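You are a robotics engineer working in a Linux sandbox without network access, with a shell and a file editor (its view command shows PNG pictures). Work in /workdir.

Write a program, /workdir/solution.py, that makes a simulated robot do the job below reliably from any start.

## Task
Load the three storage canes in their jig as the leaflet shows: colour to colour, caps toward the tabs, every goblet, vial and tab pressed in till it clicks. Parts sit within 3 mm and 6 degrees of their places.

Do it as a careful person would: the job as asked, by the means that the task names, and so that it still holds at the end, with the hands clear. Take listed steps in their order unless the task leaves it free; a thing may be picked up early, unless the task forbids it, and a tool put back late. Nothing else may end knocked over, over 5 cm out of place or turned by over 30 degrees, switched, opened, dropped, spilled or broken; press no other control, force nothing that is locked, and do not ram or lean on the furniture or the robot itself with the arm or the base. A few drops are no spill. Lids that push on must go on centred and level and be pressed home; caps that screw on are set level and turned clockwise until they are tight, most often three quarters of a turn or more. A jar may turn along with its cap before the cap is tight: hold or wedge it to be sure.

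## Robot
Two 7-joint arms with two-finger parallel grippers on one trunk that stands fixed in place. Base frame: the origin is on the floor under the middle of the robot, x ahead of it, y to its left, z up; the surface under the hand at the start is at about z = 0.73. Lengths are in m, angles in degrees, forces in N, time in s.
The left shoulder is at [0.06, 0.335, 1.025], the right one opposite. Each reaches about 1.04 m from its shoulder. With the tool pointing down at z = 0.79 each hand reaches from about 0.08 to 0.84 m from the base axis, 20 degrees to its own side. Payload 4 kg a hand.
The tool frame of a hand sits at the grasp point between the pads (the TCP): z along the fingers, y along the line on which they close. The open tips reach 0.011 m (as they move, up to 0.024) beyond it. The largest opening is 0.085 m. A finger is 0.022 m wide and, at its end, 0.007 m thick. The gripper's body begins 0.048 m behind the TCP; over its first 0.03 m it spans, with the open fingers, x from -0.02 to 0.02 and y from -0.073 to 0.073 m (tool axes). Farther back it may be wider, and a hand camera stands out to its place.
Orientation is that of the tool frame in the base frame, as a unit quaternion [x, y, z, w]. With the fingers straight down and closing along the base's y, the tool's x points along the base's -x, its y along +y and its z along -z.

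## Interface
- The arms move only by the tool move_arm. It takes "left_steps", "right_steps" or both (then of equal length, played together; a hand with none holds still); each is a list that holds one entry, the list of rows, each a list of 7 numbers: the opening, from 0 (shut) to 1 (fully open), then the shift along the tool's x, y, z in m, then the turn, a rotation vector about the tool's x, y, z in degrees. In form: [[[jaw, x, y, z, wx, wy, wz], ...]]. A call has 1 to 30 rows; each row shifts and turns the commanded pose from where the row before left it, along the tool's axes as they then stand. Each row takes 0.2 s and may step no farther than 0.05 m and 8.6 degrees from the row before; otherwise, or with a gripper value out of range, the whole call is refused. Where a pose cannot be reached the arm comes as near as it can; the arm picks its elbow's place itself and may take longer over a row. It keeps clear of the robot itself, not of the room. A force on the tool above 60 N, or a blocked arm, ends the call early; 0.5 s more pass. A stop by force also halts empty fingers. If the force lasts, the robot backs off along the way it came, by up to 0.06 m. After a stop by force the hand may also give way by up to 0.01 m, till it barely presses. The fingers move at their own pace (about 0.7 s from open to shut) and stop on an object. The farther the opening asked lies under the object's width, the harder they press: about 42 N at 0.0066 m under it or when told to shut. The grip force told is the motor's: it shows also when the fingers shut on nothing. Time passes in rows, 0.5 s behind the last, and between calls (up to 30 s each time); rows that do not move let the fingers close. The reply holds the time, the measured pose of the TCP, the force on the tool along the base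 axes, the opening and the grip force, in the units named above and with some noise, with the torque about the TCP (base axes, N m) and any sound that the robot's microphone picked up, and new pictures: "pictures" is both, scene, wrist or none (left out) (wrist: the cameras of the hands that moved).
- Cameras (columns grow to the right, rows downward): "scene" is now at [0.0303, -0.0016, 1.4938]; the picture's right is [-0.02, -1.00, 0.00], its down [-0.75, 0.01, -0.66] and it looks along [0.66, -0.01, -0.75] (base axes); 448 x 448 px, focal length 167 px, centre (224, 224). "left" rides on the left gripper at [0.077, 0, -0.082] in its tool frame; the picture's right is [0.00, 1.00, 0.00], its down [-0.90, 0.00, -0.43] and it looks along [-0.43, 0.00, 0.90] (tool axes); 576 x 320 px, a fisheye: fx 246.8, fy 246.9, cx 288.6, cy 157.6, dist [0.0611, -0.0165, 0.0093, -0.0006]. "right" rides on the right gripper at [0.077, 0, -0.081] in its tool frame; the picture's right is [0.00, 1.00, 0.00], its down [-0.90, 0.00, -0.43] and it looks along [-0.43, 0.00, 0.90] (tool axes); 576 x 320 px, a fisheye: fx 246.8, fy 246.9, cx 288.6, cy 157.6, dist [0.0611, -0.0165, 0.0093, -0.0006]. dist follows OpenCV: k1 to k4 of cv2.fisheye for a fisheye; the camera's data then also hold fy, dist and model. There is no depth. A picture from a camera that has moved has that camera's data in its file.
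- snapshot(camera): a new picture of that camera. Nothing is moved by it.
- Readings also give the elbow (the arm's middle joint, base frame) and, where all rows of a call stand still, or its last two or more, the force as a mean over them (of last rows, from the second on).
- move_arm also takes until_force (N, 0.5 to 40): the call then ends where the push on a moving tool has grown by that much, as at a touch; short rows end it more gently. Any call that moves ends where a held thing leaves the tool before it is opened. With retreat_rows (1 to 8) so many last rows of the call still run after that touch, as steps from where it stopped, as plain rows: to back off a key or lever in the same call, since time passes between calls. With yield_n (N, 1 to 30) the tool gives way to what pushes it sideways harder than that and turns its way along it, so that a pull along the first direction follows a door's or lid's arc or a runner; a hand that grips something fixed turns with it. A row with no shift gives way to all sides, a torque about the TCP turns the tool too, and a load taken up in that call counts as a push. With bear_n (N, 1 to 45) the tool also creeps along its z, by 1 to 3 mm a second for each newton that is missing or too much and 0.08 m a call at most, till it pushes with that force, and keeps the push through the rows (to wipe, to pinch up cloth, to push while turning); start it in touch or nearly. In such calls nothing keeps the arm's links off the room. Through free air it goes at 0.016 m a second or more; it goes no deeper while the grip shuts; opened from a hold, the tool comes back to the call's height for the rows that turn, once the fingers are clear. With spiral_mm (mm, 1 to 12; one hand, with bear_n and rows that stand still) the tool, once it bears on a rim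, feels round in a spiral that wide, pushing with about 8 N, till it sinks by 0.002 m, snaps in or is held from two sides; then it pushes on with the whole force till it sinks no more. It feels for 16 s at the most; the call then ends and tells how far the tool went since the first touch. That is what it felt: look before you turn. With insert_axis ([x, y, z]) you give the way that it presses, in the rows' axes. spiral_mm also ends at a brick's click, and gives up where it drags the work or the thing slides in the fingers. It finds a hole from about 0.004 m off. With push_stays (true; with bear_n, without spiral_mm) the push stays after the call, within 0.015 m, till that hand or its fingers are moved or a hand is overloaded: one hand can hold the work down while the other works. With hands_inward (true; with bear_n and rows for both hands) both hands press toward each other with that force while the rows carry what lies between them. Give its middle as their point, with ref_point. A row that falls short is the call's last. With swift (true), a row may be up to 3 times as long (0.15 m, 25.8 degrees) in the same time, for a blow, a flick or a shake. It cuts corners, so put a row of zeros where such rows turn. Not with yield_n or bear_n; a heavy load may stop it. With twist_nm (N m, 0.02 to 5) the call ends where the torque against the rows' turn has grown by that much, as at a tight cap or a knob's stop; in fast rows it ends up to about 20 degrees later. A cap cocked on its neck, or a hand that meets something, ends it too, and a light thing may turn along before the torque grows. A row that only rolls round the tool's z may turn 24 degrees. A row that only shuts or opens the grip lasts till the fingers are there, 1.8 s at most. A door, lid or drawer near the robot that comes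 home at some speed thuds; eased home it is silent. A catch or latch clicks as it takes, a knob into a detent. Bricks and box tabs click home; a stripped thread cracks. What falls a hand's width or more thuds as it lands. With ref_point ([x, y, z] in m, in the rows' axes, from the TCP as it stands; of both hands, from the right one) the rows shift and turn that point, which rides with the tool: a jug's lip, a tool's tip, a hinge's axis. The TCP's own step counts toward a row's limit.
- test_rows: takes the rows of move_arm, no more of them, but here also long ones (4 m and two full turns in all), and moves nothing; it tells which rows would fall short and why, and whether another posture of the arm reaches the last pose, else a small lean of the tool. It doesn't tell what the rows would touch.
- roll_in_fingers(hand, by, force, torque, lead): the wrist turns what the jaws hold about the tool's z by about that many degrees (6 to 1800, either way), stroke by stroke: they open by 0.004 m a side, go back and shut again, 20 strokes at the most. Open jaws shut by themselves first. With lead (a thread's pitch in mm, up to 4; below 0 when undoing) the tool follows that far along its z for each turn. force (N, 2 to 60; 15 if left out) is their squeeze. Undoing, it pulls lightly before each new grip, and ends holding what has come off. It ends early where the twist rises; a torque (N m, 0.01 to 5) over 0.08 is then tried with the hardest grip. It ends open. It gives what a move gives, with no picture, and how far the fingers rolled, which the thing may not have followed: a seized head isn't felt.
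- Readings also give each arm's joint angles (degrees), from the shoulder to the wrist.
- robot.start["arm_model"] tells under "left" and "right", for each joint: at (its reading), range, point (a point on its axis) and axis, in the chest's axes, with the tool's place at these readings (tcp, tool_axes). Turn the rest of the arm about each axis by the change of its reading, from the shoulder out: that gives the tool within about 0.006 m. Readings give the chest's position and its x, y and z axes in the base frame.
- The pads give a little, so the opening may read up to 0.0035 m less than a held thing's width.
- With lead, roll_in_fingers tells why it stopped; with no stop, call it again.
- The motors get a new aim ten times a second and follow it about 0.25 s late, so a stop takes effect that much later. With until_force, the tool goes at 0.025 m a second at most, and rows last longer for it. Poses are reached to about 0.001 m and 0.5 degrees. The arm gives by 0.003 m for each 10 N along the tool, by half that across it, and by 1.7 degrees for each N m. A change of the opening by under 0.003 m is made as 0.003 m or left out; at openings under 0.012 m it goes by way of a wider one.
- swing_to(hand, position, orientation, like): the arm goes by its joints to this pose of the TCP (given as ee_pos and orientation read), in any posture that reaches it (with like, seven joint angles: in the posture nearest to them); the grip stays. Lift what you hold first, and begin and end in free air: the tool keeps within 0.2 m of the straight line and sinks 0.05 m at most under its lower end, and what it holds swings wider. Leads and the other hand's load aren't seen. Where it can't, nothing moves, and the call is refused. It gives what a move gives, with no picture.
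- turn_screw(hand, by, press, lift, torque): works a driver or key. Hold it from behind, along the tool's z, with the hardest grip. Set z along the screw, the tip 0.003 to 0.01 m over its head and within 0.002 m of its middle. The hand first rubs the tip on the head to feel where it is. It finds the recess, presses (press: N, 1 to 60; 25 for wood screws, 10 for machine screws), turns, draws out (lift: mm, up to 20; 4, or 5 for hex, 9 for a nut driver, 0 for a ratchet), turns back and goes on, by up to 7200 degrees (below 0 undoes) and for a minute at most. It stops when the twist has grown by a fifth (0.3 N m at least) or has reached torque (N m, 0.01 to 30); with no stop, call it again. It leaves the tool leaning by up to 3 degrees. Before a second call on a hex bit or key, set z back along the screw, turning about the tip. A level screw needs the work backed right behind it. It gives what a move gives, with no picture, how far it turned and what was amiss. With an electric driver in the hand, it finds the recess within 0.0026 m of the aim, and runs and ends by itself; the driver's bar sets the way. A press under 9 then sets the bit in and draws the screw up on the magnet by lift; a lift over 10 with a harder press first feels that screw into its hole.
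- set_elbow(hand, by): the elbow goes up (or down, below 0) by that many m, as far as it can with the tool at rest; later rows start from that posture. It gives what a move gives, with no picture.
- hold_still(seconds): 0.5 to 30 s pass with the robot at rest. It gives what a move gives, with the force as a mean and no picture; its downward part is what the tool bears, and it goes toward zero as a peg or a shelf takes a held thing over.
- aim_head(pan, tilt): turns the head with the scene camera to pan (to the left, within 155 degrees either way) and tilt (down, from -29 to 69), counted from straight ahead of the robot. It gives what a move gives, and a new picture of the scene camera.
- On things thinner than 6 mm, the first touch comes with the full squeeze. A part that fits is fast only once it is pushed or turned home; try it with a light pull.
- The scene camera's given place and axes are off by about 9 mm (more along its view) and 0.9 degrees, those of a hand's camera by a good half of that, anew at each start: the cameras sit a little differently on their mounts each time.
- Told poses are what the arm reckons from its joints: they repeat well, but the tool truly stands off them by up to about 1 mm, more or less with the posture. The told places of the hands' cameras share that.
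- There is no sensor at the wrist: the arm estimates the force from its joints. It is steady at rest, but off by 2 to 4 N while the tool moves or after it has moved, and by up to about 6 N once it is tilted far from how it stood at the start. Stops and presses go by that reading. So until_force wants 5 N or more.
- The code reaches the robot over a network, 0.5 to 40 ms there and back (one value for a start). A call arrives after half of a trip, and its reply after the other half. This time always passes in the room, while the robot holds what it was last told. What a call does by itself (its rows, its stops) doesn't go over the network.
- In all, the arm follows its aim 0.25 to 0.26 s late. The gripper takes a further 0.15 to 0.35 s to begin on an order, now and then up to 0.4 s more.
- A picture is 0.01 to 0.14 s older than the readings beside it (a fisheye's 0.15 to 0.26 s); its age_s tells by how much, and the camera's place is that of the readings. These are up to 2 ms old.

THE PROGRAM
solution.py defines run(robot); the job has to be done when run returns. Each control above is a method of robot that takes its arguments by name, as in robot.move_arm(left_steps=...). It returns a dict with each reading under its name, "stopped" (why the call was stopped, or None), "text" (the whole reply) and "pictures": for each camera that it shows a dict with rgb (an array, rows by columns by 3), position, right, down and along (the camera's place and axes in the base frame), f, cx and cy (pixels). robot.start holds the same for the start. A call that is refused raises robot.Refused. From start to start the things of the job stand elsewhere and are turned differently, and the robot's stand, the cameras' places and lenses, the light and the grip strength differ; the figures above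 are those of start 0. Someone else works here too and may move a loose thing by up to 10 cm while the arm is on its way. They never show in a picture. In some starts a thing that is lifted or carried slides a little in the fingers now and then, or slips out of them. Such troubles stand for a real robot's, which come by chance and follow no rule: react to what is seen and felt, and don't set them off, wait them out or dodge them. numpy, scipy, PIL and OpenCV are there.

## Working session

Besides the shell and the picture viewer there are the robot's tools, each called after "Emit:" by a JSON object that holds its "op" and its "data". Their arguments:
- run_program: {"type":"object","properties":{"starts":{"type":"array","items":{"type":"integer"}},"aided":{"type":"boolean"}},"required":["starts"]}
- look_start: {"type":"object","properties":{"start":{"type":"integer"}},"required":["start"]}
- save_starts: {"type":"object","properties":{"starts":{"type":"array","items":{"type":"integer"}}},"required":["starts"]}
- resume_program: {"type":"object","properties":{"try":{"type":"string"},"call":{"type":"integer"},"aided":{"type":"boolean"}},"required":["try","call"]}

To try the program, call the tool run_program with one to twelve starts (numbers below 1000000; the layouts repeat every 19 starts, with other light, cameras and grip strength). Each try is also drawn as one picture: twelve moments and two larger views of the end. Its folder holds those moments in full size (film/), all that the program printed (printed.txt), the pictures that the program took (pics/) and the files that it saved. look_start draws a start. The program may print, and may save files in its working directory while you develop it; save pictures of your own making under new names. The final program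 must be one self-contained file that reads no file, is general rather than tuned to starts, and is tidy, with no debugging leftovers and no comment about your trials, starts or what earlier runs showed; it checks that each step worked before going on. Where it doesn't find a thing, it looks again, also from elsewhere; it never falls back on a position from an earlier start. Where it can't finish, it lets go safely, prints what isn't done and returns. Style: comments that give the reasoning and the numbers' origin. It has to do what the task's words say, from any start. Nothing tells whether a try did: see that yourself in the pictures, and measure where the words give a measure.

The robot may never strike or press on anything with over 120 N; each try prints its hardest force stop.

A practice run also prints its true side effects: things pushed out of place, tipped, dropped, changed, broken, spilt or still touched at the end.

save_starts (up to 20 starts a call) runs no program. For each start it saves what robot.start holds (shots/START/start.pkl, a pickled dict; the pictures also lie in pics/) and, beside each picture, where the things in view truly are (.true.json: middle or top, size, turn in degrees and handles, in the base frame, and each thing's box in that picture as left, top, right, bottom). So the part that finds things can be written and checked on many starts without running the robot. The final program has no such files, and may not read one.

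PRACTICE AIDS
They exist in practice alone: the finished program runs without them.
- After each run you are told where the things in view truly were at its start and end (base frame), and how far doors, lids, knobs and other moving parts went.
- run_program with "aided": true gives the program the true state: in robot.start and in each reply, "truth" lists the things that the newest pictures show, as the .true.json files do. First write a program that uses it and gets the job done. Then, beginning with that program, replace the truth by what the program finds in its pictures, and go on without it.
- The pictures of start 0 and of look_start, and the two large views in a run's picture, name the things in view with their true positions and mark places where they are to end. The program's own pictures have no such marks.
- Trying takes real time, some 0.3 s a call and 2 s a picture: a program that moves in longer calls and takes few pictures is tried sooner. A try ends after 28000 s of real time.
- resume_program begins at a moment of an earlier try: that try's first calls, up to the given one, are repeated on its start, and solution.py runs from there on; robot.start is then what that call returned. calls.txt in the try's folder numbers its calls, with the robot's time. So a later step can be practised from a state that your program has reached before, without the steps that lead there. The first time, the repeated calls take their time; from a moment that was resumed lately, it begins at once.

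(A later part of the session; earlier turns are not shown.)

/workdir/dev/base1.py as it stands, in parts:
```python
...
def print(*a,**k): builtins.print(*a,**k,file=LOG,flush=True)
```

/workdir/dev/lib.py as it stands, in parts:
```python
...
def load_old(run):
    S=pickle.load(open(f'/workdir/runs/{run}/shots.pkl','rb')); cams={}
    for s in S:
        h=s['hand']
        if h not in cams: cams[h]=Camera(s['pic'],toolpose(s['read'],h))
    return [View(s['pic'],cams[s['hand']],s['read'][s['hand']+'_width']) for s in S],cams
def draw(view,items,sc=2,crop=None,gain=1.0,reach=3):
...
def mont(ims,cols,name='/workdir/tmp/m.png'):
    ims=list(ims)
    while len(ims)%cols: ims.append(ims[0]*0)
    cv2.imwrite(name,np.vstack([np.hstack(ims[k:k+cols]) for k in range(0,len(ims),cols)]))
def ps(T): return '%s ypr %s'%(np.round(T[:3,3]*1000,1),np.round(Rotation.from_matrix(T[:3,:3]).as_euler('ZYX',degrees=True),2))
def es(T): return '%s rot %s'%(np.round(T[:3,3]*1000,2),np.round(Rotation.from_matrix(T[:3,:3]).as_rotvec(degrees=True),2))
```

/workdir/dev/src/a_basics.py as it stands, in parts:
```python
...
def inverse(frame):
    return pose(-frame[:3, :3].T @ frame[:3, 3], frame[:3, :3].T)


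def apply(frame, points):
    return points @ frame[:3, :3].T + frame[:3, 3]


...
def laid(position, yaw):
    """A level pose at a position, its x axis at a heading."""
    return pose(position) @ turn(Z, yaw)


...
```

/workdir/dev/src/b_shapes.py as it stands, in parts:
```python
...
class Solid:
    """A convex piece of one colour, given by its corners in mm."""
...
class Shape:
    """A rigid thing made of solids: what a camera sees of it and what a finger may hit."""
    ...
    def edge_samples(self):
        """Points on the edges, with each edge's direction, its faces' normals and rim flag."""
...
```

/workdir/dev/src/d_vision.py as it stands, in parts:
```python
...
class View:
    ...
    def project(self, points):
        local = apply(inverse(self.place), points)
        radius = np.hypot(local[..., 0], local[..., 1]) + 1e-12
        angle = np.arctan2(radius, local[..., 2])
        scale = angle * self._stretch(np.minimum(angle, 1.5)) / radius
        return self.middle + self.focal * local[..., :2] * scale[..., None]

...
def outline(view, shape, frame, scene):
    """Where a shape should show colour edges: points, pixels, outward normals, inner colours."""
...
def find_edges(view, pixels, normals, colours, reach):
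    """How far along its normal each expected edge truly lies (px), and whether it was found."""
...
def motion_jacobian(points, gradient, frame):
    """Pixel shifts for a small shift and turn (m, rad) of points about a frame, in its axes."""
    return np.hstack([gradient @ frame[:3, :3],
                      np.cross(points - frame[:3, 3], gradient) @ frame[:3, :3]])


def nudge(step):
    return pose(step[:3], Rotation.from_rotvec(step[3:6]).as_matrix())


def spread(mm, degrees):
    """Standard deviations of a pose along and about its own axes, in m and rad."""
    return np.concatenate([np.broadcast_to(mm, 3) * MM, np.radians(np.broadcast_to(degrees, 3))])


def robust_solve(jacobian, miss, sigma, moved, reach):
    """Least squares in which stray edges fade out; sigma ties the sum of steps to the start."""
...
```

```bash
cd /workdir; ls runs/*; ls start0/pics; cat dev/e4.py; cat runs/006_start3/log.txt | cut -c1-260 | tail -50; cat shots/3/pics/000_right.true.json | head -60
```

```text
runs/002_start1:
pics

runs/003_start0:
calls.txt
film
film.png
pics
printed.txt
shots.pkl
solution.py

runs/004_start0:
calls.txt
film
film.png
pics
printed.txt
shots.pkl
solution.py

runs/005_start3:
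calls.txt
film
film.png
pics
printed.txt
shots.pkl
solution.py

runs/006_start3:
calls.txt
film
film.png
log.txt
pics
printed.txt
shots.pkl
solution.py
000_left.json
000_left.png
000_right.json
000_right.png
000_scene.json
000_scene.png
def run(robot):
    b=Bot2(robot); h='right'
    T=robot.start['truth']; T=T['things'] if isinstance(T,dict) else T
    def get(n): return [t for t in T if t['name']==n]
    b.swing('left',[0.35,0.45,1.05],rz(90)@DOWN)
    R=rz(-90)@DOWN
    b.swing(h,[0.6,-0.1,0.92],R,15)
    def ax(t): return np.array([np.cos(np.radians(t['yaw'])),np.sin(np.radians(t['yaw'])),0])
    for k in range(3):
        b.mv(h,[0.68,-0.079,0.80],w=0.028,wait=2); t=b.tr(h,'blue storage')
        c=np.array(t['centre'])+0.029*ax(t)
        b.mv(h,[c[0],c[1],0.79],rz(t['yaw'])@DOWN)
        b.mv(h,[c[0],c[1],0.741+TIP],step=0.004,until_force=8)
        b.rel(h,[0,0,0],w=0.0); b.rel(h,[0,0,0],wait=2); b.tr(h,'blue storage')
        r=b.rel(h,[0,0,0.04],wait=2); b.tr(h,'blue storage')
        if r[h+'_width']>0.012: break
    b.mv(h,[0.56,-0.079,0.747+TIP+0.02],R,wait=2); b.tr(h,'blue storage')
    b.mv(h,[0.56,-0.079,0.747+TIP-0.01],step=0.002,until_force=6); b.rel(h,[0,0,0],wait=3); b.tr(h,'blue storage')
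    b.rel(h,[0,0,0],w=0.028); b.rel(h,[0,0,0.05],wait=2); b.tr(h,'blue storage')
    def push(n=40,lim=45):
        for k in range(n):
            r=b.rel(h,[0,0,-0.002],wait=2)
            if r[h+'_force'][2]>lim or 'click' in r['text']: break
        return 'click' in r['text']
    def tube(t,s,off,name):
        c=np.array(t['centre'])
        b.swing(h,[c[0],c[1],0.88],rz(t['yaw'])@DOWN,15); b.last=robot.hold_still(seconds=3); t=b.tr(h,name)
        c=np.array(t['centre'])+off*ax(t)
        b.mv(h,[c[0],c[1],0.79],rz(t['yaw'])@DOWN,w=0.028,wait=2); t=b.tr(h,name)
        c=np.array(t['centre'])+off*ax(t)
        b.mv(h,[c[0],c[1],0.78])
        b.mv(h,[c[0],c[1],c[2]-0.004+TIP],step=0.004,until_force=8)
        b.rel(h,[0,0,0],w=0.0); b.rel(h,[0,0,0],wait=2); b.tr(h,name)
        b.rel(h,[0,0,0.12],wait=2); b.tr(h,name)
        y=-0.05-s-off
        b.swing(h,[0.56,y,0.88],R,15)
        b.mv(h,[0.56,y,0.752+TIP+0.018],wait=2); b.tr(h,name)
        b.mv(h,[0.56,y,0.752+TIP+0.009],step=0.003,wait=3)
        push()
        b.tr(h,name)
        b.mv(h,b.pose(h)[0]*[0,0,1]+[0.56,y,0]); b.rel(h,[0,0,0],w=0.028); b.rel(h,[0,0,0.05],wait=2); b.tr(h,name)
        b.rel(h,[0,0,0.06])
    b.rel(h,[0,0,0.05])
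    tube(get('blue straw goblet')[0],-0.0855,0,'blue straw')
    tube(min(get('blue practice vial'),key=lambda t:t['centre'][0]) if 0 else min(get('red practice vial'),key=lambda t:t['centre'][0]),-0.009,0.005,'red practice')
    b.save()
 right to [0.56   0.0355 0.7513] err [-0.9  0.9 23.1] 0.67 F [-12.8, -8.2, 36.0] w 0.0128 32.9 t 79.9 
 right to [0.56   0.0355 0.7493] err [-0.9  1.  24.9] 0.7 F [-13.8, -9.0, 39.2] w 0.0128 33.1 t 81.0 
 right to [0.56   0.0355 0.7473] err [-0.8  1.  26.7] 0.7 F [-14.9, -9.8, 42.0] w 0.0128 33.4 t 82.2 
 right to [0.56   0.0355 0.7453] err [-0.8  0.9 28.5] 0.7 F [-16.3, -10.9, 45.4] w 0.0128 32.9 t 83.3 
   TRUE blue straw goblet [0.559, 0.036, 0.757] -89.0 13
 right to [0.56   0.0355 0.7738] err [-1.3  0.8  0.4] 0.44 F [-1.8, 0.4, 3.1] w 0.0128 33.0 t 84.0 
 right to [0.56   0.0355 0.7738] err [-0.3 -0.1 -0.6] 0.37 F [-0.2, 0.1, -0.6] w 0.028 0.0 t 85.2 
 right to [0.56   0.0355 0.8238] err [-0.5  0.1  0.3] 0.23 F [-0.6, 0.5, 0.3] w 0.028 0.1 t 86.5 
   TRUE blue straw goblet [0.559, 0.036, 0.758] -89.0 14
 right to [0.56   0.0355 0.8838] err [ 0.  -0.3  0.5] 0.2 F [-0.3, 0.1, -1.2] w 0.028 0.1 t 87.7 
swing right [np.float64(0.352), np.float64(0.095), 0.88] [  69.   39.   23.   85.  -17.   59. -103.] -> [69.6, 37.9, 23.6, 87.2, -16.8, 58.4, -102.5] [0.3519, 0.0946, 0.8802] [0.156, -0.0881, 1.355] None 96.7
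   TRUE red practice vial [0.352, 0.095, 0.736] 119.0 0
 right to [0.3496 0.0994 0.79  ] err [ 0.  -0.5  0. ] 0.14 F [-0.4, 0.5, -0.5] w 0.028 0.0 t 102.0 
   TRUE red practice vial [0.352, 0.095, 0.736] 119.0 0
 right to [0.3496 0.0994 0.78  ] err [ 0.   0.2 -0.1] 0.14 F [0.4, 0.5, 0.4] w 0.028 0.1 t 102.7 
 right to [0.3496 0.0994 0.7563] err [ 0.1  0.5 -0.2] 0.14 F [-0.5, 1.1, 0.5] w 0.028 0.1 t 104.5 
 right to [0.3496 0.0994 0.7563] err [ 0.1  0.5 -0.1] 0.14 F [-0.3, 1.2, 0.6] w 0.0124 32.8 t 105.6 
 right to [0.3496 0.0994 0.7563] err [ 0.1  0.5 -0.1] 0.14 F [-0.4, 1.3, 0.5] w 0.0124 32.7 t 106.7 
   TRUE red practice vial [0.352, 0.095, 0.736] 119.0 0
 right to [0.3496 0.0994 0.8763] err [-0.4 -0.3  0.1] 0.14 F [0.9, 0.0, 0.2] w 0.0124 32.4 t 108.5 
   TRUE red practice vial [0.352, 0.094, 0.856] 119.0 0
swing right [0.56, -0.046, 0.88] [ 40.  46.  20.  71. -16.  66.  71.] -> [38.6, 44.6, 17.7, 72.4, -13.6, 65.0, 70.1] [0.5601, -0.0464, 0.8796] [0.2951, -0.149, 1.3229] None 118.0
 right to [ 0.56   -0.046   0.7943] err [-0.2  0.1 -0.1] 0.16 F [0.3, 0.2, -0.1] w 0.0124 32.8 t 119.5 
   TRUE red practice vial [0.56, -0.041, 0.775] -90.0 0
 right to [ 0.56   -0.046   0.7853] err [0.  0.2 0. ] 0.16 F [0.1, 0.2, 0.2] w 0.0124 32.8 t 121.5 
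 right to [ 0.56   -0.046   0.7833] err [ 0.   0.2 -0.4] 0.16 F [-0.1, 1.0, 0.4] w 0.0124 33.4 t 122.6 
 right to [ 0.56   -0.046   0.7813] err [-0.1  0.3 -0.3] 0.16 F [-0.1, 0.7, 0.6] w 0.0124 33.1 t 123.7 
 right to [ 0.56   -0.046   0.7793] err [ 0.1  0.5 -0.5] 0.16 F [-0.1, 0.7, 0.7] w 0.0124 32.7 t 124.8 
 right to [ 0.56   -0.046   0.7773] err [0.4 0.7 1.3] 0.2 F [-0.5, 0.2, 3.2] w 0.0124 32.8 t 126.0 
 right to [ 0.56   -0.046   0.7753] err [0.5 0.7 3.3] 0.26 F [-1.9, -0.4, 7.2] w 0.0124 32.8 t 127.1 
 right to [ 0.56   -0.046   0.7733] err [0.5 0.7 5.3] 0.27 F [-2.9, 0.2, 10.3] w 0.0124 33.2 t 128.2 
 right to [ 0.56   -0.046   0.7713] err [0.6 0.8 7.2] 0.26 F [-3.8, -0.3, 13.5] w 0.0124 32.6 t 129.4 
 right to [ 0.56   -0.046   0.7693] err [0.3 0.6 8.7] 0.23 F [-3.3, -0.3, 14.5] w 0.0124 32.4 t 130.5 
 right to [ 0.56   -0.046   0.7673] err [ 0.3  0.6 10.7] 0.26 F [-4.7, -1.4, 18.3] w 0.0124 33.4 t 131.6 
 right to [ 0.56   -0.046   0.7653] err [ 0.3  0.5 12.6] 0.16 F [-5.8, -2.0, 21.4] w 0.0124 32.5 t 132.8 
 right to [ 0.56   -0.046   0.7633] err [ 0.3  0.5 14.6] 0.26 F [-7.0, -3.0, 24.5] w 0.0124 33.1 t 133.9 
 right to [ 0.56   -0.046   0.7613] err [ 0.3  0.5 16.6] 0.26 F [-8.4, -4.0, 28.1] w 0.0124 33.3 t 135.0 
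 right to [ 0.56   -0.046   0.7593] err [ 0.4  0.6 18.2] 0.49 F [-9.4, -4.3, 30.6] w 0.0124 33.7 t 136.2 
 right to [ 0.56   -0.046   0.7573] err [ 1.   1.  19.4] 0.5 F [-9.8, -4.3, 32.3] w 0.012 32.9 t 137.3 
 right to [ 0.56   -0.046   0.7553] err [ 1.3  1.1 21.2] 0.57 F [-10.8, -5.1, 35.6] w 0.0124 32.6 t 138.4 
 right to [ 0.56   -0.046   0.7533] err [ 1.6  1.2 23. ] 0.62 F [-11.5, -5.6, 37.4] w 0.0124 32.3 t 139.6 
 right to [ 0.56   -0.046   0.7513] err [ 1.8  1.2 24.8] 0.76 F [-11.1, -6.2, 40.2] w 0.0124 32.9 t 140.7 
 right to [ 0.56   -0.046   0.7493] err [ 2.   1.3 26.7] 0.81 F [-12.1, -6.8, 43.4] w 0.0124 32.7 t 141.8 
 right to [ 0.56   -0.046   0.7473] err [ 2.3  1.3 28.6] 0.87 F [-13.1, -7.2, 46.2] w 0.0124 32.6 t 142.9 
   TRUE red practice vial [0.562, -0.04, 0.759] -89.0 2
 right to [ 0.56   -0.046   0.7759] err [0.7 0.4 0.9] 0.23 F [0.4, 0.7, 2.8] w 0.0124 33.1 t 143.7 
 right to [ 0.56   -0.046   0.7759] err [-0.2 -0.3  0. ] 0.23 F [-0.1, 1.0, 0.3] w 0.028 0.1 t 144.8 
 right to [ 0.56   -0.046   0.8259] err [ 0.3 -0.2  0.2] 0.23 F [-0.5, 1.7, 0.0] w 0.028 0.0 t 146.2 
   TRUE red practice vial [0.561, -0.042, 0.76] -90.0 1
 right to [ 0.56   -0.046   0.8859] err [ 0.  -0.2  0.2] 0.23 F [-0.2, -0.6, 1.0] w 0.028 0.1 t 147.3 
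{"time_s": 0.0, "things": [{"name": "red storage cane", "centre": [0.76, -0.05, 0.748], "size": [0.29, 0.016, 0.013], "yaw": -90.0, "tilt": 0, "foot_top_z": [0.742, 0.755], "box": [310, 224, 440, 243]}, {"name": "blue storage cane", "centre": [0.68, -0.05, 0.748], "size": [0.29, 0.016, 0.013], "yaw": -90.0, "tilt": 0, "foot_top_z": [0.742, 0.755], "box": [312, 194, 452, 211]}, {"name": "green storage cane", "centre": [0.72, -0.05, 0.748], "size": [0.29, 0.016, 0.013], "yaw": -90.0, "tilt": 0, "foot_top_z": [0.742, 0.755], "box": [310, 210, 446, 228]}, {"name": "red straw goblet", "centre": [0.642, -0.412, 0.736], "size": [0.095, 0.012, 0.012], "yaw": 90.0, "tilt": 0, "foot_top_z": [0.73, 0.742], "box": [169, 177, 219, 186]}, {"name": "red practice vial", "centre": [0.735, 0.249, 0.736], "size": [0.046, 0.012, 0.012], "yaw": -45.0, "tilt": 11, "foot_top_z": [0.729, 0.744], "box": [482, 203, 500, 220]}, {"name": "red practice vial", "centre": [0.352, 0.095, 0.736], "size": [0.046, 0.012, 0.012], "yaw": 119.0, "tilt": 0, "foot_top_z": [0.73, 0.742], "box": [471, 15, 501, 43]}, {"name": "red practice vial", "centre": [0.46, 0.028, 0.74], "size": [0.046, 0.012, 0.012], "yaw": 19.0, "tilt": 12, "foot_top_z": [0.729, 0.751], "box": [443, 72, 456, 102]}, {"name": "red cane tab", "centre": [0.691, -0.245, 0.736], "size": [0.012, 0.016, 0.017], "yaw": 107.0, "tilt": 90, "foot_top_z": [0.73, 0.742], "box": [279, 200, 290, 212]}, {"name": "blue straw goblet", "centre": [0.406, -0.311, 0.736], "size": [0.095, 0.012, 0.012], "yaw": 40.0, "tilt": 0, "foot_top_z": [0.73, 0.742], "box": [209, 13, 263, 69]}, {"name": "blue practice vial", "centre": [0.871, 0.233, 0.736], "size": [0.046, 0.012, 0.012], "yaw": 134.0, "tilt": 0, "foot_top_z": [0.73, 0.742], "box": [460, 246, 475, 259]}, {"name":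 "blue practice vial", "centre": [0.767, 0.193, 0.736], "size": [0.046, 0.012, 0.012], "yaw": -90.0, "tilt": 0, "foot_top_z": [0.73, 0.742], "box": [460, 220, 479, 229]}, {"name": "blue practice vial", "centre": [0.564, 0.25, 0.748], "size": [0.046, 0.012, 0.012], "yaw": -4.0, "tilt": 0, "foot_top_z": [0.742, 0.754], "box": [514, 137, 527, 159]}, {"name": "blue cane tab", "centre": [0.46, -0.405, 0.736], "size": [0.012, 0.016, 0.017], "yaw": -98.0, "tilt": 90, "foot_top_z": [0.73, 0.742], "box": [174, 74, 188, 87]}, {"name": "green straw goblet", "centre": [0.339, -0.125, 0.736], "size": [0.095, 0.012, 0.012], "yaw": 137.0, "tilt": 0, "foot_top_z": [0.73, 0.742], "box": [338, -31, 401, 27]}, {"name": "green practice vial", "centre": [0.644, 0.102, 0.736], "size": [0.046, 0.012, 0.012], "yaw": -90.0, "tilt": 0, "foot_top_z": [0.73, 0.742], "box": [446, 177, 467, 185]}, {"name": "green practice vial", "centre": [0.427, 0.187, 0.736], "size": [0.046, 0.012, 0.012], "yaw": 126.0, "tilt": 0, "foot_top_z": [0.73, 0.742], "box": [502, 66, 526, 91]}]}
```

View /workdir/start0/pics/000_scene.png

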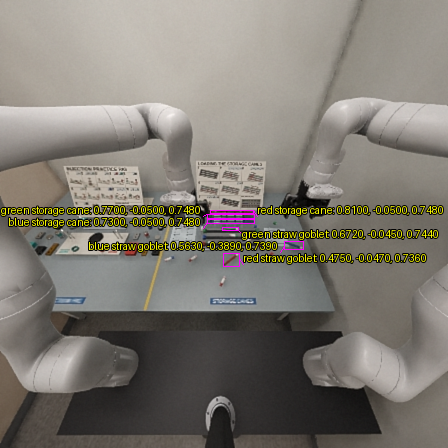

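```bash
cd /workdir; cat dev/mont.py; python3 - <<'E'
import sys; sys.path.insert(0,'dev')
exec(open('dev/lib.py').read())
for run in ['003_start0','004_start0','006_start3']:
    S=pickle.load(open(f'runs/{run}/shots.pkl','rb'))
    for i,s in enumerate(S):
        print(run,i,s['name'],s['hand'],np.round(s['pic']['position'],3),np.round(s['pic']['along'],2))
V,c=load_old('004_start0')
mont([draw(V[i],[],sc=1.5) for i in (0,2,4,7)],2)
E
```

```text
import pickle,sys,cv2,numpy as np
# usage: mont.py run idxs scale cols [rot]
run=sys.argv[1]; S=pickle.load(open(f'/workdir/runs/{run}/shots.pkl','rb'))
idx=eval(sys.argv[2]); sc=float(sys.argv[3]); cols=int(sys.argv[4]); rot=len(sys.argv)>5 and sys.argv[5]=='r'
crop=eval(sys.argv[6]) if len(sys.argv)>6 else None
ims=[]
for i in idx:
    im=S[i]['pic']['rgb'][:,:,::-1]
    if crop: im=im[crop[1]:crop[3],crop[0]:crop[2]]
    if rot: im=im[::-1,::-1]
    im=cv2.resize(im,None,fx=sc,fy=sc,interpolation=cv2.INTER_CUBIC)
    cv2.putText(im,f"{i} {S[i]['name']}",(5,20),0,0.6,(0,255,255),2); ims.append(im)
while len(ims)%cols: ims.append(ims[0]*0)
cv2.imwrite('/workdir/tmp/m.png',np.vstack([np.hstack(ims[k:k+cols]) for k in range(0,len(ims),cols)]))
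003_start0 0 leaf right [ 0.548 -0.05   0.972] [ 0.94 -0.01 -0.34]
003_start0 1 leaf right [0.708 0.061 0.968] [ 0.94  0.   -0.33]
003_start0 2 leaf right [ 0.708 -0.051  0.967] [ 0.94  0.   -0.33]
003_start0 3 leaf right [ 0.708 -0.159  0.967] [ 0.95 -0.   -0.33]
003_start0 4 leaf right [0.681 0.059 0.896] [ 0.94 -0.01 -0.33]
003_start0 5 leaf right [ 0.679 -0.051  0.897] [ 0.94  0.   -0.33]
003_start0 6 leaf right [ 0.678 -0.157  0.896] [ 0.94 -0.   -0.33]
003_start0 7 leaf right [0.655 0.057 0.838] [ 0.94 -0.   -0.33]
003_start0 8 leaf right [ 0.653 -0.048  0.837] [ 0.94 -0.   -0.33]
003_start0 9 leaf right [ 0.654 -0.161  0.838] [ 0.94  0.   -0.33]
003_start0 10 close right [0.621 0.016 0.921] [ 0.44  0.   -0.9 ]
003_start0 11 close right [ 0.642 -0.048  0.89 ] [ 0.43 -0.   -0.9 ]
003_start0 12 close right [ 0.641 -0.16   0.889] [ 0.44 -0.   -0.9 ]
003_start0 13 close right [ 0.553 -0.191  0.88 ] [ 0.44  0.   -0.9 ]
003_start0 14 close right [ 0.554 -0.051  0.88 ] [ 0.43 -0.01 -0.9 ]
003_start0 15 close right [0.553 0.09  0.88 ] [ 0.43 -0.   -0.9 ]
003_start0 16 close right [ 0.454 -0.26   0.861] [ 0.43 -0.   -0.9 ]
003_start0 17 close right [ 0.423 -0.048  0.86 ] [ 0.43  0.   -0.9 ]
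003_start0 18 close right [ 0.312 -0.004  0.858] [ 0.44 -0.01 -0.9 ]
004_start0 0 jig right [ 0.6   -0.207  0.96 ] [ 0.    0.43 -0.9 ]
004_start0 1 jig right [ 0.6   -0.077  0.96 ] [ 0.01  0.43 -0.9 ]
004_start0 2 jig right [0.6   0.013 0.881] [ 0.    0.43 -0.9 ]
004_start0 3 jig right [ 0.601 -0.198  0.88 ] [-0.    0.43 -0.9 ]
004_start0 4 jig right [ 0.627 -0.064  0.98 ] [-0.42  0.07 -0.9 ]
004_start0 5 jig right [ 0.635 -0.193  0.88 ] [-0.42  0.07 -0.9 ]
004_start0 6 jig right [0.637 0.056 0.881] [-0.42  0.07 -0.9 ]
004_start0 7 jig right [ 0.613 -0.043  0.959] [-0.08 -0.42 -0.9 ]
004_start0 8 jig right [ 0.613 -0.124  0.881] [-0.07 -0.42 -0.9 ]
004_start0 9 jig right [0.616 0.096 0.881] [-0.07 -0.42 -0.9 ]
004_start0 10 jig right [ 0.734 -0.123  0.879] [-0.08 -0.42 -0.9 ]
004_start0 11 jig right [ 0.733 -0.054  0.88 ] [-0.07 -0.42 -0.9 ]
004_start0 12 jig right [0.733 0.026 0.88 ] [-0.07 -0.42 -0.9 ]
004_start0 13 jig right [ 0.778 -0.18   0.88 ] [-0.43  0.   -0.9 ]
004_start0 14 jig right [ 0.777 -0.081  0.881] [-0.43  0.   -0.9 ]
004_start0 15 jig right [ 0.719 -0.226  0.88 ] [ 0.01  0.43 -0.9 ]
004_start0 16 jig right [ 0.721 -0.157  0.88 ] [-0.    0.43 -0.9 ]
004_start0 17 cane right [ 0.637 -0.214  0.817] [ 0.72  0.41 -0.57]
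004_start0 18 cane right [ 0.636 -0.104  0.816] [ 0.71  0.41 -0.57]
004_start0 19 cane right [0.637 0.017 0.816] [ 0.72  0.41 -0.56]
004_start0 20 cane right [ 0.701 -0.308  0.83 ] [ 0.    0.82 -0.57]
004_start0 21 cane right [ 0.729 -0.297  0.792] [ 0.    0.91 -0.41]
004_start0 22 jig right [ 0.55  -0.28   0.932] [ 0.01  0.42 -0.91]
004_start0 23 tab right [ 0.447 -0.315  0.824] [ 0.5   0.6  -0.63]
004_start0 24 tab right [ 0.456 -0.308  0.824] [ 0.44  0.64 -0.63]
004_start0 25 tab right [ 0.484 -0.314  0.833] [ 0.25  0.73 -0.64]
004_start0 26 jig right [ 0.577 -0.2    0.98 ] [-0.43  0.   -0.9 ]
004_start0 27 room right [ 0.562 -0.27   0.992] [-0.44  0.67 -0.59]
004_start0 28 room right [ 0.588 -0.292  0.995] [-0.33  0.78 -0.53]
004_start0 29 grip right [ 0.503 -0.129  0.992] [-0.04  1.   -0.04]
004_start0 30 grip right [ 0.503 -0.129  0.992] [-0.04  1.   -0.04]
004_start0 31 grip right [ 0.504 -0.129  0.992] [-0.04  1.   -0.04]
004_start0 32 grip0.085 right [ 0.503 -0.129  0.992] [-0.04  1.   -0.04]
004_start0 33 own0.085 left [0.501 0.044 1.032] [ 0.    0.43 -0.9 ]
004_start0 34 grip0.06 right [ 0.504 -0.129  0.992] [-0.04  1.   -0.04]
004_start0 35 own0.06 left [0.501 0.044 1.032] [ 0.    0.43 -0.9 ]
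004_start0 36 grip0.03 right [ 0.503 -0.129  0.992] [-0.04  1.   -0.04]
004_start0 37 own0.03 left [0.501 0.044 1.032] [ 0.    0.43 -0.9 ]
004_start0 38 grip0.02 right [ 0.503 -0.129  0.992] [-0.04  1.   -0.04]
004_start0 39 own0.02 left [0.501 0.044 1.032] [ 0.    0.43 -0.9 ]
004_start0 40 grip0.012 right [ 0.503 -0.129  0.992] [-0.04  1.   -0.04]
004_start0 41 own0.012 left [0.501 0.044 1.032] [ 0.    0.43 -0.9 ]
004_start0 42 grip0 right [ 0.503 -0.129  0.992] [-0.04  1.   -0.04]
004_start0 43 own0 left [0.501 0.044 1.032] [ 0.    0.43 -0.9 ]
006_start3 0 blue storage right [ 0.68  -0.002  0.88 ] [-0.   -0.43 -0.9 ]
006_start3 1 blue storage right [ 0.681 -0.002  0.846] [-0.   -0.43 -0.9 ]
006_start3 2 blue storage right [ 0.68  -0.002  0.886] [ 0.   -0.43 -0.9 ]
006_start3 3 blue storage right [ 0.56  -0.002  0.872] [-0.   -0.43 -0.9 ]
006_start3 4 blue storage right [ 0.56  -0.002  0.859] [ 0.   -0.43 -0.9 ]
006_start3 5 blue storage right [ 0.56  -0.002  0.908] [ 0.   -0.43 -0.9 ]
006_start3 6 blue straw right [ 0.347 -0.361  0.961] [ 0.33  0.27 -0.9 ]
006_start3 7 blue straw right [ 0.347 -0.36   0.87 ] [ 0.33  0.27 -0.9 ]
006_start3 8 blue straw right [ 0.347 -0.36   0.836] [ 0.33  0.27 -0.9 ]
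006_start3 9 blue straw right [ 0.346 -0.361  0.956] [ 0.33  0.28 -0.9 ]
006_start3 10 blue straw right [0.56  0.113 0.875] [ 0.   -0.43 -0.9 ]
006_start3 11 blue straw right [0.558 0.114 0.854] [ 0.01 -0.43 -0.9 ]
006_start3 12 blue straw right [0.56  0.113 0.905] [ 0.   -0.43 -0.9 ]
006_start3 13 red practice right [0.39  0.027 0.96 ] [-0.21  0.38 -0.9 ]
006_start3 14 red practice right [0.387 0.031 0.87 ] [-0.21  0.38 -0.9 ]
006_start3 15 red practice right [0.387 0.032 0.836] [-0.21  0.38 -0.9 ]
006_start3 16 red practice right [0.387 0.031 0.957] [-0.21  0.38 -0.9 ]
006_start3 17 red practice right [0.56  0.032 0.874] [ 0.   -0.43 -0.9 ]
006_start3 18 red practice right [0.561 0.032 0.857] [ 0.01 -0.42 -0.91]
006_start3 19 red practice right [0.56  0.031 0.906] [ 0.01 -0.43 -0.9 ]
```

View /workdir/tmp/m.png

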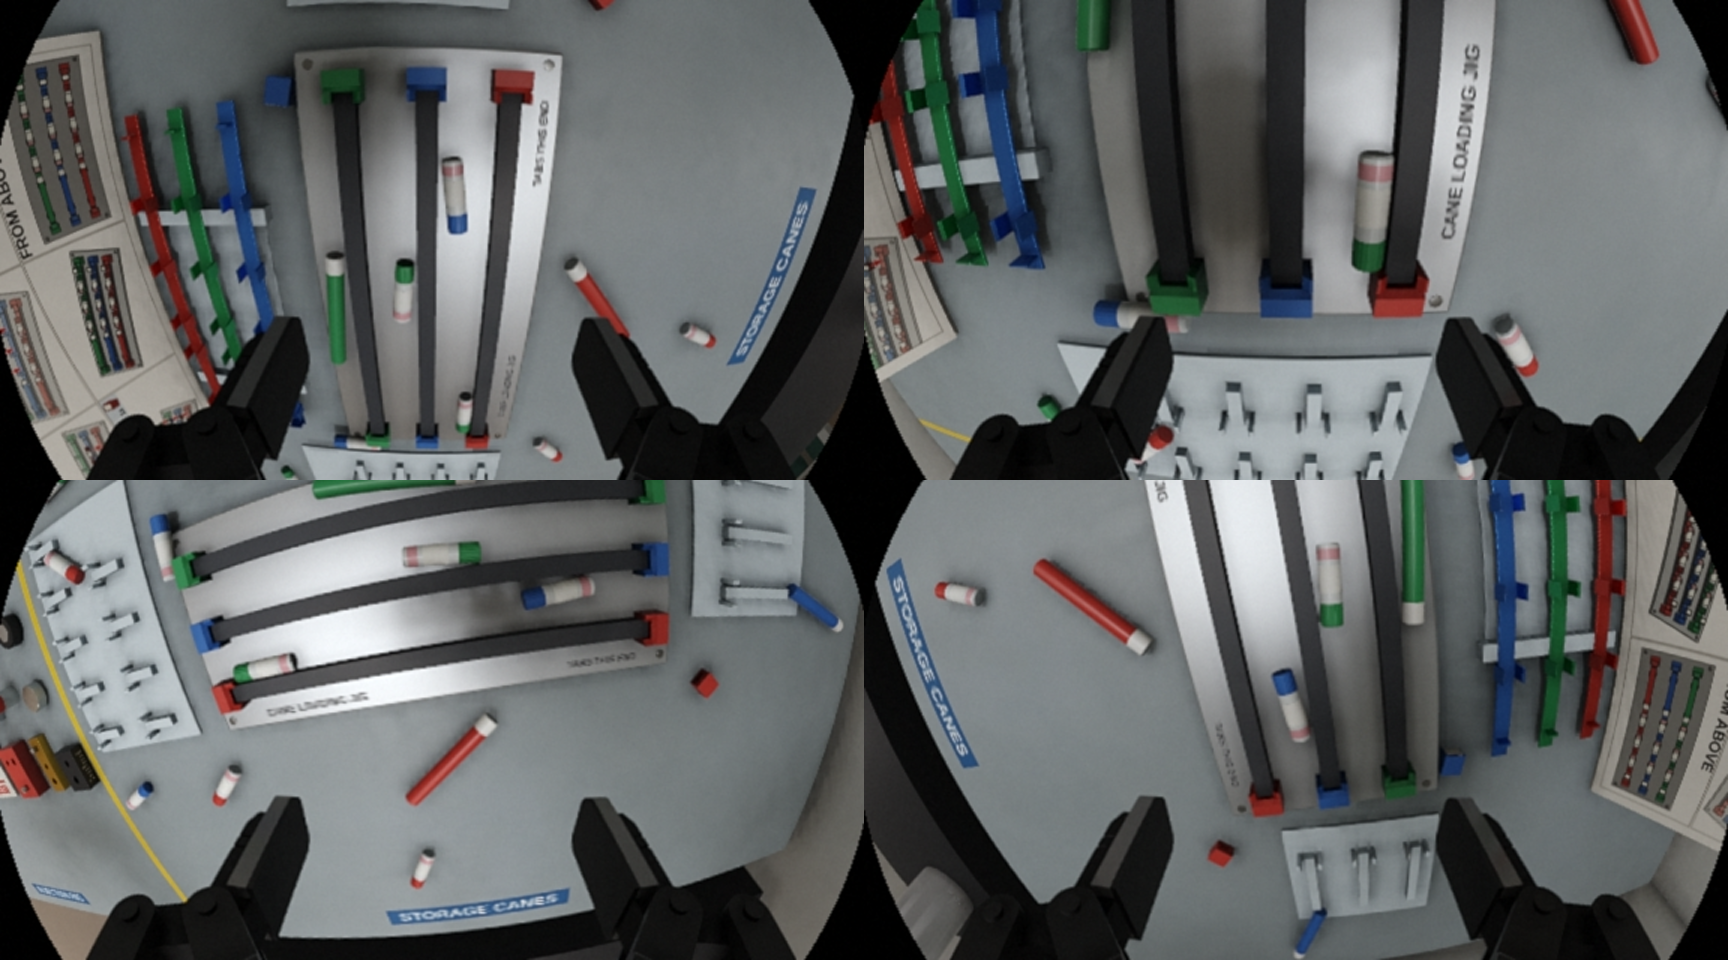

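```bash
cd /workdir; cat > dev/dims.py <<'E'
exec(open('/workdir/dev/lib.py').read())
def outline_idx(view,shape,frame,scene):
    P,px,n,c=outline(view,shape,frame,scene)
    if not len(P): return np.zeros(0,int),px,n,c
    idx=cKDTree(apply(frame,shape.edge_samples[0])).query(P)[1]
    return idx,px,n,c
def fit_dims(build,par,psig,items,camera,fsig,csig=None,vsig=(0.6,0.12),reaches=(5,4,3,3,2,2,2),verbose=True):
    """items: list of [frame, views, colour]. Per-view pose noise is modelled."""
    names=list(psig); p0=dict(par); par=dict(par)
    views=[]; 
    for it in items:
        for v in it[1]:
            if v not in views: views.append(v)
    for v in views:
        if not hasattr(v,'told0'): v.told0=v.told.copy()
    nP,nF,nV=len(names),len(items),len(views)
    sig=np.concatenate([[psig[k] for k in names],np.tile(fsig,nF),csig if csig is not None else np.full(6,1e-7),np.tile(spread(*vsig),nV)])
    moved=np.zeros(len(sig))
    for reach in reaches:
        J=[];M=[];tot=0
        cache={}
        for fi,(frame,vs,col) in enumerate(items):
            if col not in cache:
                sh=build(par,col); D=[]
                for k in names:
                    for d in (1e-3,-1e-3,3e-4):
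                        q=dict(par); q[k]+=d; e=build(q,col).edge_samples[0]
                        if e.shape==sh.edge_samples[0].shape: break
                    i=cKDTree(e).query(sh.edge_samples[0])[1]
                    D.append((e[i]-sh.edge_samples[0])/d)
                cache[col]=sh,np.array(D)
            sh,D=cache[col]
            for v in vs:
                idx,px,n,c=outline_idx(v,sh,frame,())
                if not len(idx): continue
                m,f=find_edges(v,px,n,c,reach); tot+=len(m)
                idx,px,n,m=idx[f],px[f],n[f],m[f]; P=apply(frame,sh.edge_samples[0][idx])
                g=np.stack([((v.project(P+1e-5*a)-px)*n).sum(1)/1e-5 for a in (X,Y,Z)],1)
                j=np.zeros((len(m),len(sig)))
                j[:,:nP]=np.einsum('knd,nd->nk',D[:,idx],g@frame[:3,:3])
                j[:,nP+6*fi:nP+6*fi+6]=motion_jacobian(P,g,frame)
                j[:,nP+6*nF:nP+6*nF+6]=-motion_jacobian(P,g,v.place)
                o=nP+6*nF+6+6*views.index(v); j[:,o:o+6]=-motion_jacobian(P,g,v.told)
                J.append(j);M.append(m)
        J=np.vstack(J);M=np.concatenate(M)
        st=robust_solve(J,M,sig,moved,reach); moved+=st
        for k,d in zip(names,st): par[k]+=d
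        for fi,it in enumerate(items): it[0]=it[0]@nudge(st[nP+6*fi:nP+6*fi+6])
        camera.error=camera.error@nudge(st[nP+6*nF:nP+6*nF+6])
        for i,v in enumerate(views):
            o=nP+6*nF+6+6*i; v.told=v.told@nudge(st[o:o+6])
        r=M-J@st
        if verbose: print(reach,'found %.2f in0.5 %.2f'%(len(M)/tot,(np.abs(r)<0.5).sum()/tot),{k:round(par[k],2) for k in names})
    return par
E
cat > tmp/j1.py <<'E'
exec(open('/workdir/dev/dims.py').read())
def build(p,col=None):
    solids=[box((-172,172),(-75,75),(0,p['plate']),OTHER)]
    for colour,k in ((RED,-1),(BLUE,0),(GREEN,1)):
        y=k*p['pitch']
        solids.append(box((-p['xin'],p['xin']),(y-p['rw'],y+p['rw']),(p['plate'],p['rail']),DARK))
        for end in (-1,1):
            back=[(p['xin'],p['plate']),(p['xin'],p['zs']),(p['xtop'],p['top']),(p['xout'],p['top']),(p['xout'],p['plate'])]
            solids.append(Solid([(end*x,y+s,z) for x,z in back for s in (-p['hw'],p['hw'])],colour))
            cheek=[(6.4,p['plate']),(6.4,p['czs']),(p['cyt'],p['ctop']),(p['chw'],p['ctop']),(p['chw'],p['plate'])]
            for side in(-1,1): solids.append(Solid([(end*x,y+side*w,z) for w,z in cheek for x in (p['cx'],147)],colour))
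    return Shape(solids,1.5*MM)
par=dict(plate=8,pitch=45,xin=145.6,rw=6,rail=18,zs=21,xtop=149,top=26,xout=156,hw=10.2,czs=21,cyt=9,ctop=25.5,chw=10.25,cx=139.5)
psig=dict(plate=1,pitch=1,xin=2,rw=1,rail=0.01,xtop=1,top=3,xout=3,hw=1,ctop=3,chw=1,cx=3,cyt=0.3,zs=1)
V,c=load_old('004_start0'); cam=c['right']
V3,c3=load_old('003_start0')
for v in V3: v.camera=cam
vs=V[:10]+[V[22],V[26]]+V3[13:16]
cam.error=nudge(np.array([-2.6e-3,-1.2e-3,6.3e-3,*np.radians([0.05,-0.01,-0.48])]))
items=[[laid((0.608,-0.05,BENCH_Z),-90),vs,None]]
par=fit_dims(build,par,psig,items,cam,spread((20,20,0.01),(.01,.01,5)),spread(8,1))
print(ps(items[0][0]),es(cam.error))
for v in vs: print(es(inverse(v.told0)@v.told))
sh=build(par); J=items[0][0]
ims=[]
for i,e in ((2,-1),(3,1),(5,1),(6,-1),(8,1),(9,-1)):
    for y in (-45,0,45):
        ims.append(draw(V[i],[(sh,J)],sc=6,crop=(apply(J,np.array([e*148,y,18])*MM),320,300),gain=1.5,reach=2))
mont(ims,6)
E
python3 tmp/j1.py
```

```text
5 found 0.73 in0.5 0.63 {'plate': np.float64(8.81), 'pitch': np.float64(45.92), 'xin': np.float64(145.53), 'rw': np.float64(6.27), 'rail': np.float64(18.0), 'xtop': np.float64(148.63), 'top': np.float64(25.34), 'xout': np.float64(157.52), 'hw': np.float64(10.34), 'ctop': np.float64(25.16), 'chw': np.float64(10.28), 'cx': np.float64(139.4), 'cyt': np.float64(8.89), 'zs': np.float64(22.15)}
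4 found 0.73 in0.5 0.66 {'plate': np.float64(8.77), 'pitch': np.float64(45.96), 'xin': np.float64(145.62), 'rw': np.float64(6.28), 'rail': np.float64(18.0), 'xtop': np.float64(148.79), 'top': np.float64(25.33), 'xout': np.float64(157.65), 'hw': np.float64(10.36), 'ctop': np.float64(25.21), 'chw': np.float64(10.29), 'cx': np.float64(139.48), 'cyt': np.float64(8.88), 'zs': np.float64(22.15)}
3 found 0.71 in0.5 0.66 {'plate': np.float64(8.79), 'pitch': np.float64(45.96), 'xin': np.float64(145.64), 'rw': np.float64(6.28), 'rail': np.float64(18.0), 'xtop': np.float64(148.79), 'top': np.float64(25.32), 'xout': np.float64(157.66), 'hw': np.float64(10.36), 'ctop': np.float64(25.25), 'chw': np.float64(10.29), 'cx': np.float64(139.49), 'cyt': np.float64(8.91), 'zs': np.float64(22.07)}
3 found 0.71 in0.5 0.66 {'plate': np.float64(8.79), 'pitch': np.float64(45.97), 'xin': np.float64(145.64), 'rw': np.float64(6.28), 'rail': np.float64(18.0), 'xtop': np.float64(148.77), 'top': np.float64(25.32), 'xout': np.float64(157.67), 'hw': np.float64(10.36), 'ctop': np.float64(25.26), 'chw': np.float64(10.29), 'cx': np.float64(139.5), 'cyt': np.float64(8.91), 'zs': np.float64(22.05)}
2 found 0.70 in0.5 0.66 {'plate': np.float64(8.82), 'pitch': np.float64(45.96), 'xin': np.float64(145.63), 'rw': np.float64(6.28), 'rail': np.float64(18.0), 'xtop': np.float64(148.73), 'top': np.float64(25.32), 'xout': np.float64(157.66), 'hw': np.float64(10.36), 'ctop': np.float64(25.3), 'chw': np.float64(10.29), 'cx': np.float64(139.49), 'cyt': np.float64(8.95), 'zs': np.float64(21.82)}
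2 found 0.70 in0.5 0.66 {'plate': np.float64(8.83), 'pitch': np.float64(45.96), 'xin': np.float64(145.63), 'rw': np.float64(6.28), 'rail': np.float64(18.0), 'xtop': np.float64(148.74), 'top': np.float64(25.32), 'xout': np.float64(157.66), 'hw': np.float64(10.36), 'ctop': np.float64(25.31), 'chw': np.float64(10.29), 'cx': np.float64(139.49), 'cyt': np.float64(8.96), 'zs': np.float64(21.84)}
2 found 0.70 in0.5 0.66 {'plate': np.float64(8.83), 'pitch': np.float64(45.96), 'xin': np.float64(145.63), 'rw': np.float64(6.28), 'rail': np.float64(18.0), 'xtop': np.float64(148.72), 'top': np.float64(25.32), 'xout': np.float64(157.66), 'hw': np.float64(10.36), 'ctop': np.float64(25.32), 'chw': np.float64(10.29), 'cx': np.float64(139.49), 'cyt': np.float64(8.96), 'zs': np.float64(21.83)}
[607.4 -50.3 730. ] ypr [-90.04   0.     0.  ] [-2.18 -1.3   6.09] rot [ 0.02 -0.07 -0.49]
[-0.02 -0.09 -0.14] rot [-0.02  0.01 -0.01]
[-0.01 -0.02  0.03] rot [ 0.    0.03 -0.03]
[-0.23 -0.17 -0.08] rot [ 0.02 -0.    0.02]
[-0.2  -0.24 -0.19] rot [0.03 0.02 0.01]
[ 0.16  0.26 -0.29] rot [-0.02  0.01  0.04]
[-0.21 -0.03 -0.26] rot [-0.03  0.    0.02]
[-0.1  -0.   -0.38] rot [-0.02 -0.01  0.01]
[-0.19  0.19  0.07] rot [-0.02 -0.   -0.01]
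[-0.29  0.12  0.08] rot [ 0.   -0.03 -0.03]
[-0.21  0.22  0.13] rot [-0.01 -0.   -0.02]
[-0.02  0.01  0.13] rot [0.02 0.   0.  ]
[ 0.2   0.27 -0.46] rot [-0.   -0.01  0.02]
[ 0.63 -0.28  0.99] rot [ 0.05 -0.   -0.04]
[ 0.81 -0.27  0.32] rot [0.02 0.02 0.01]
[-0.31  0.04  0.05] rot [-0.01 -0.03  0.01]
```

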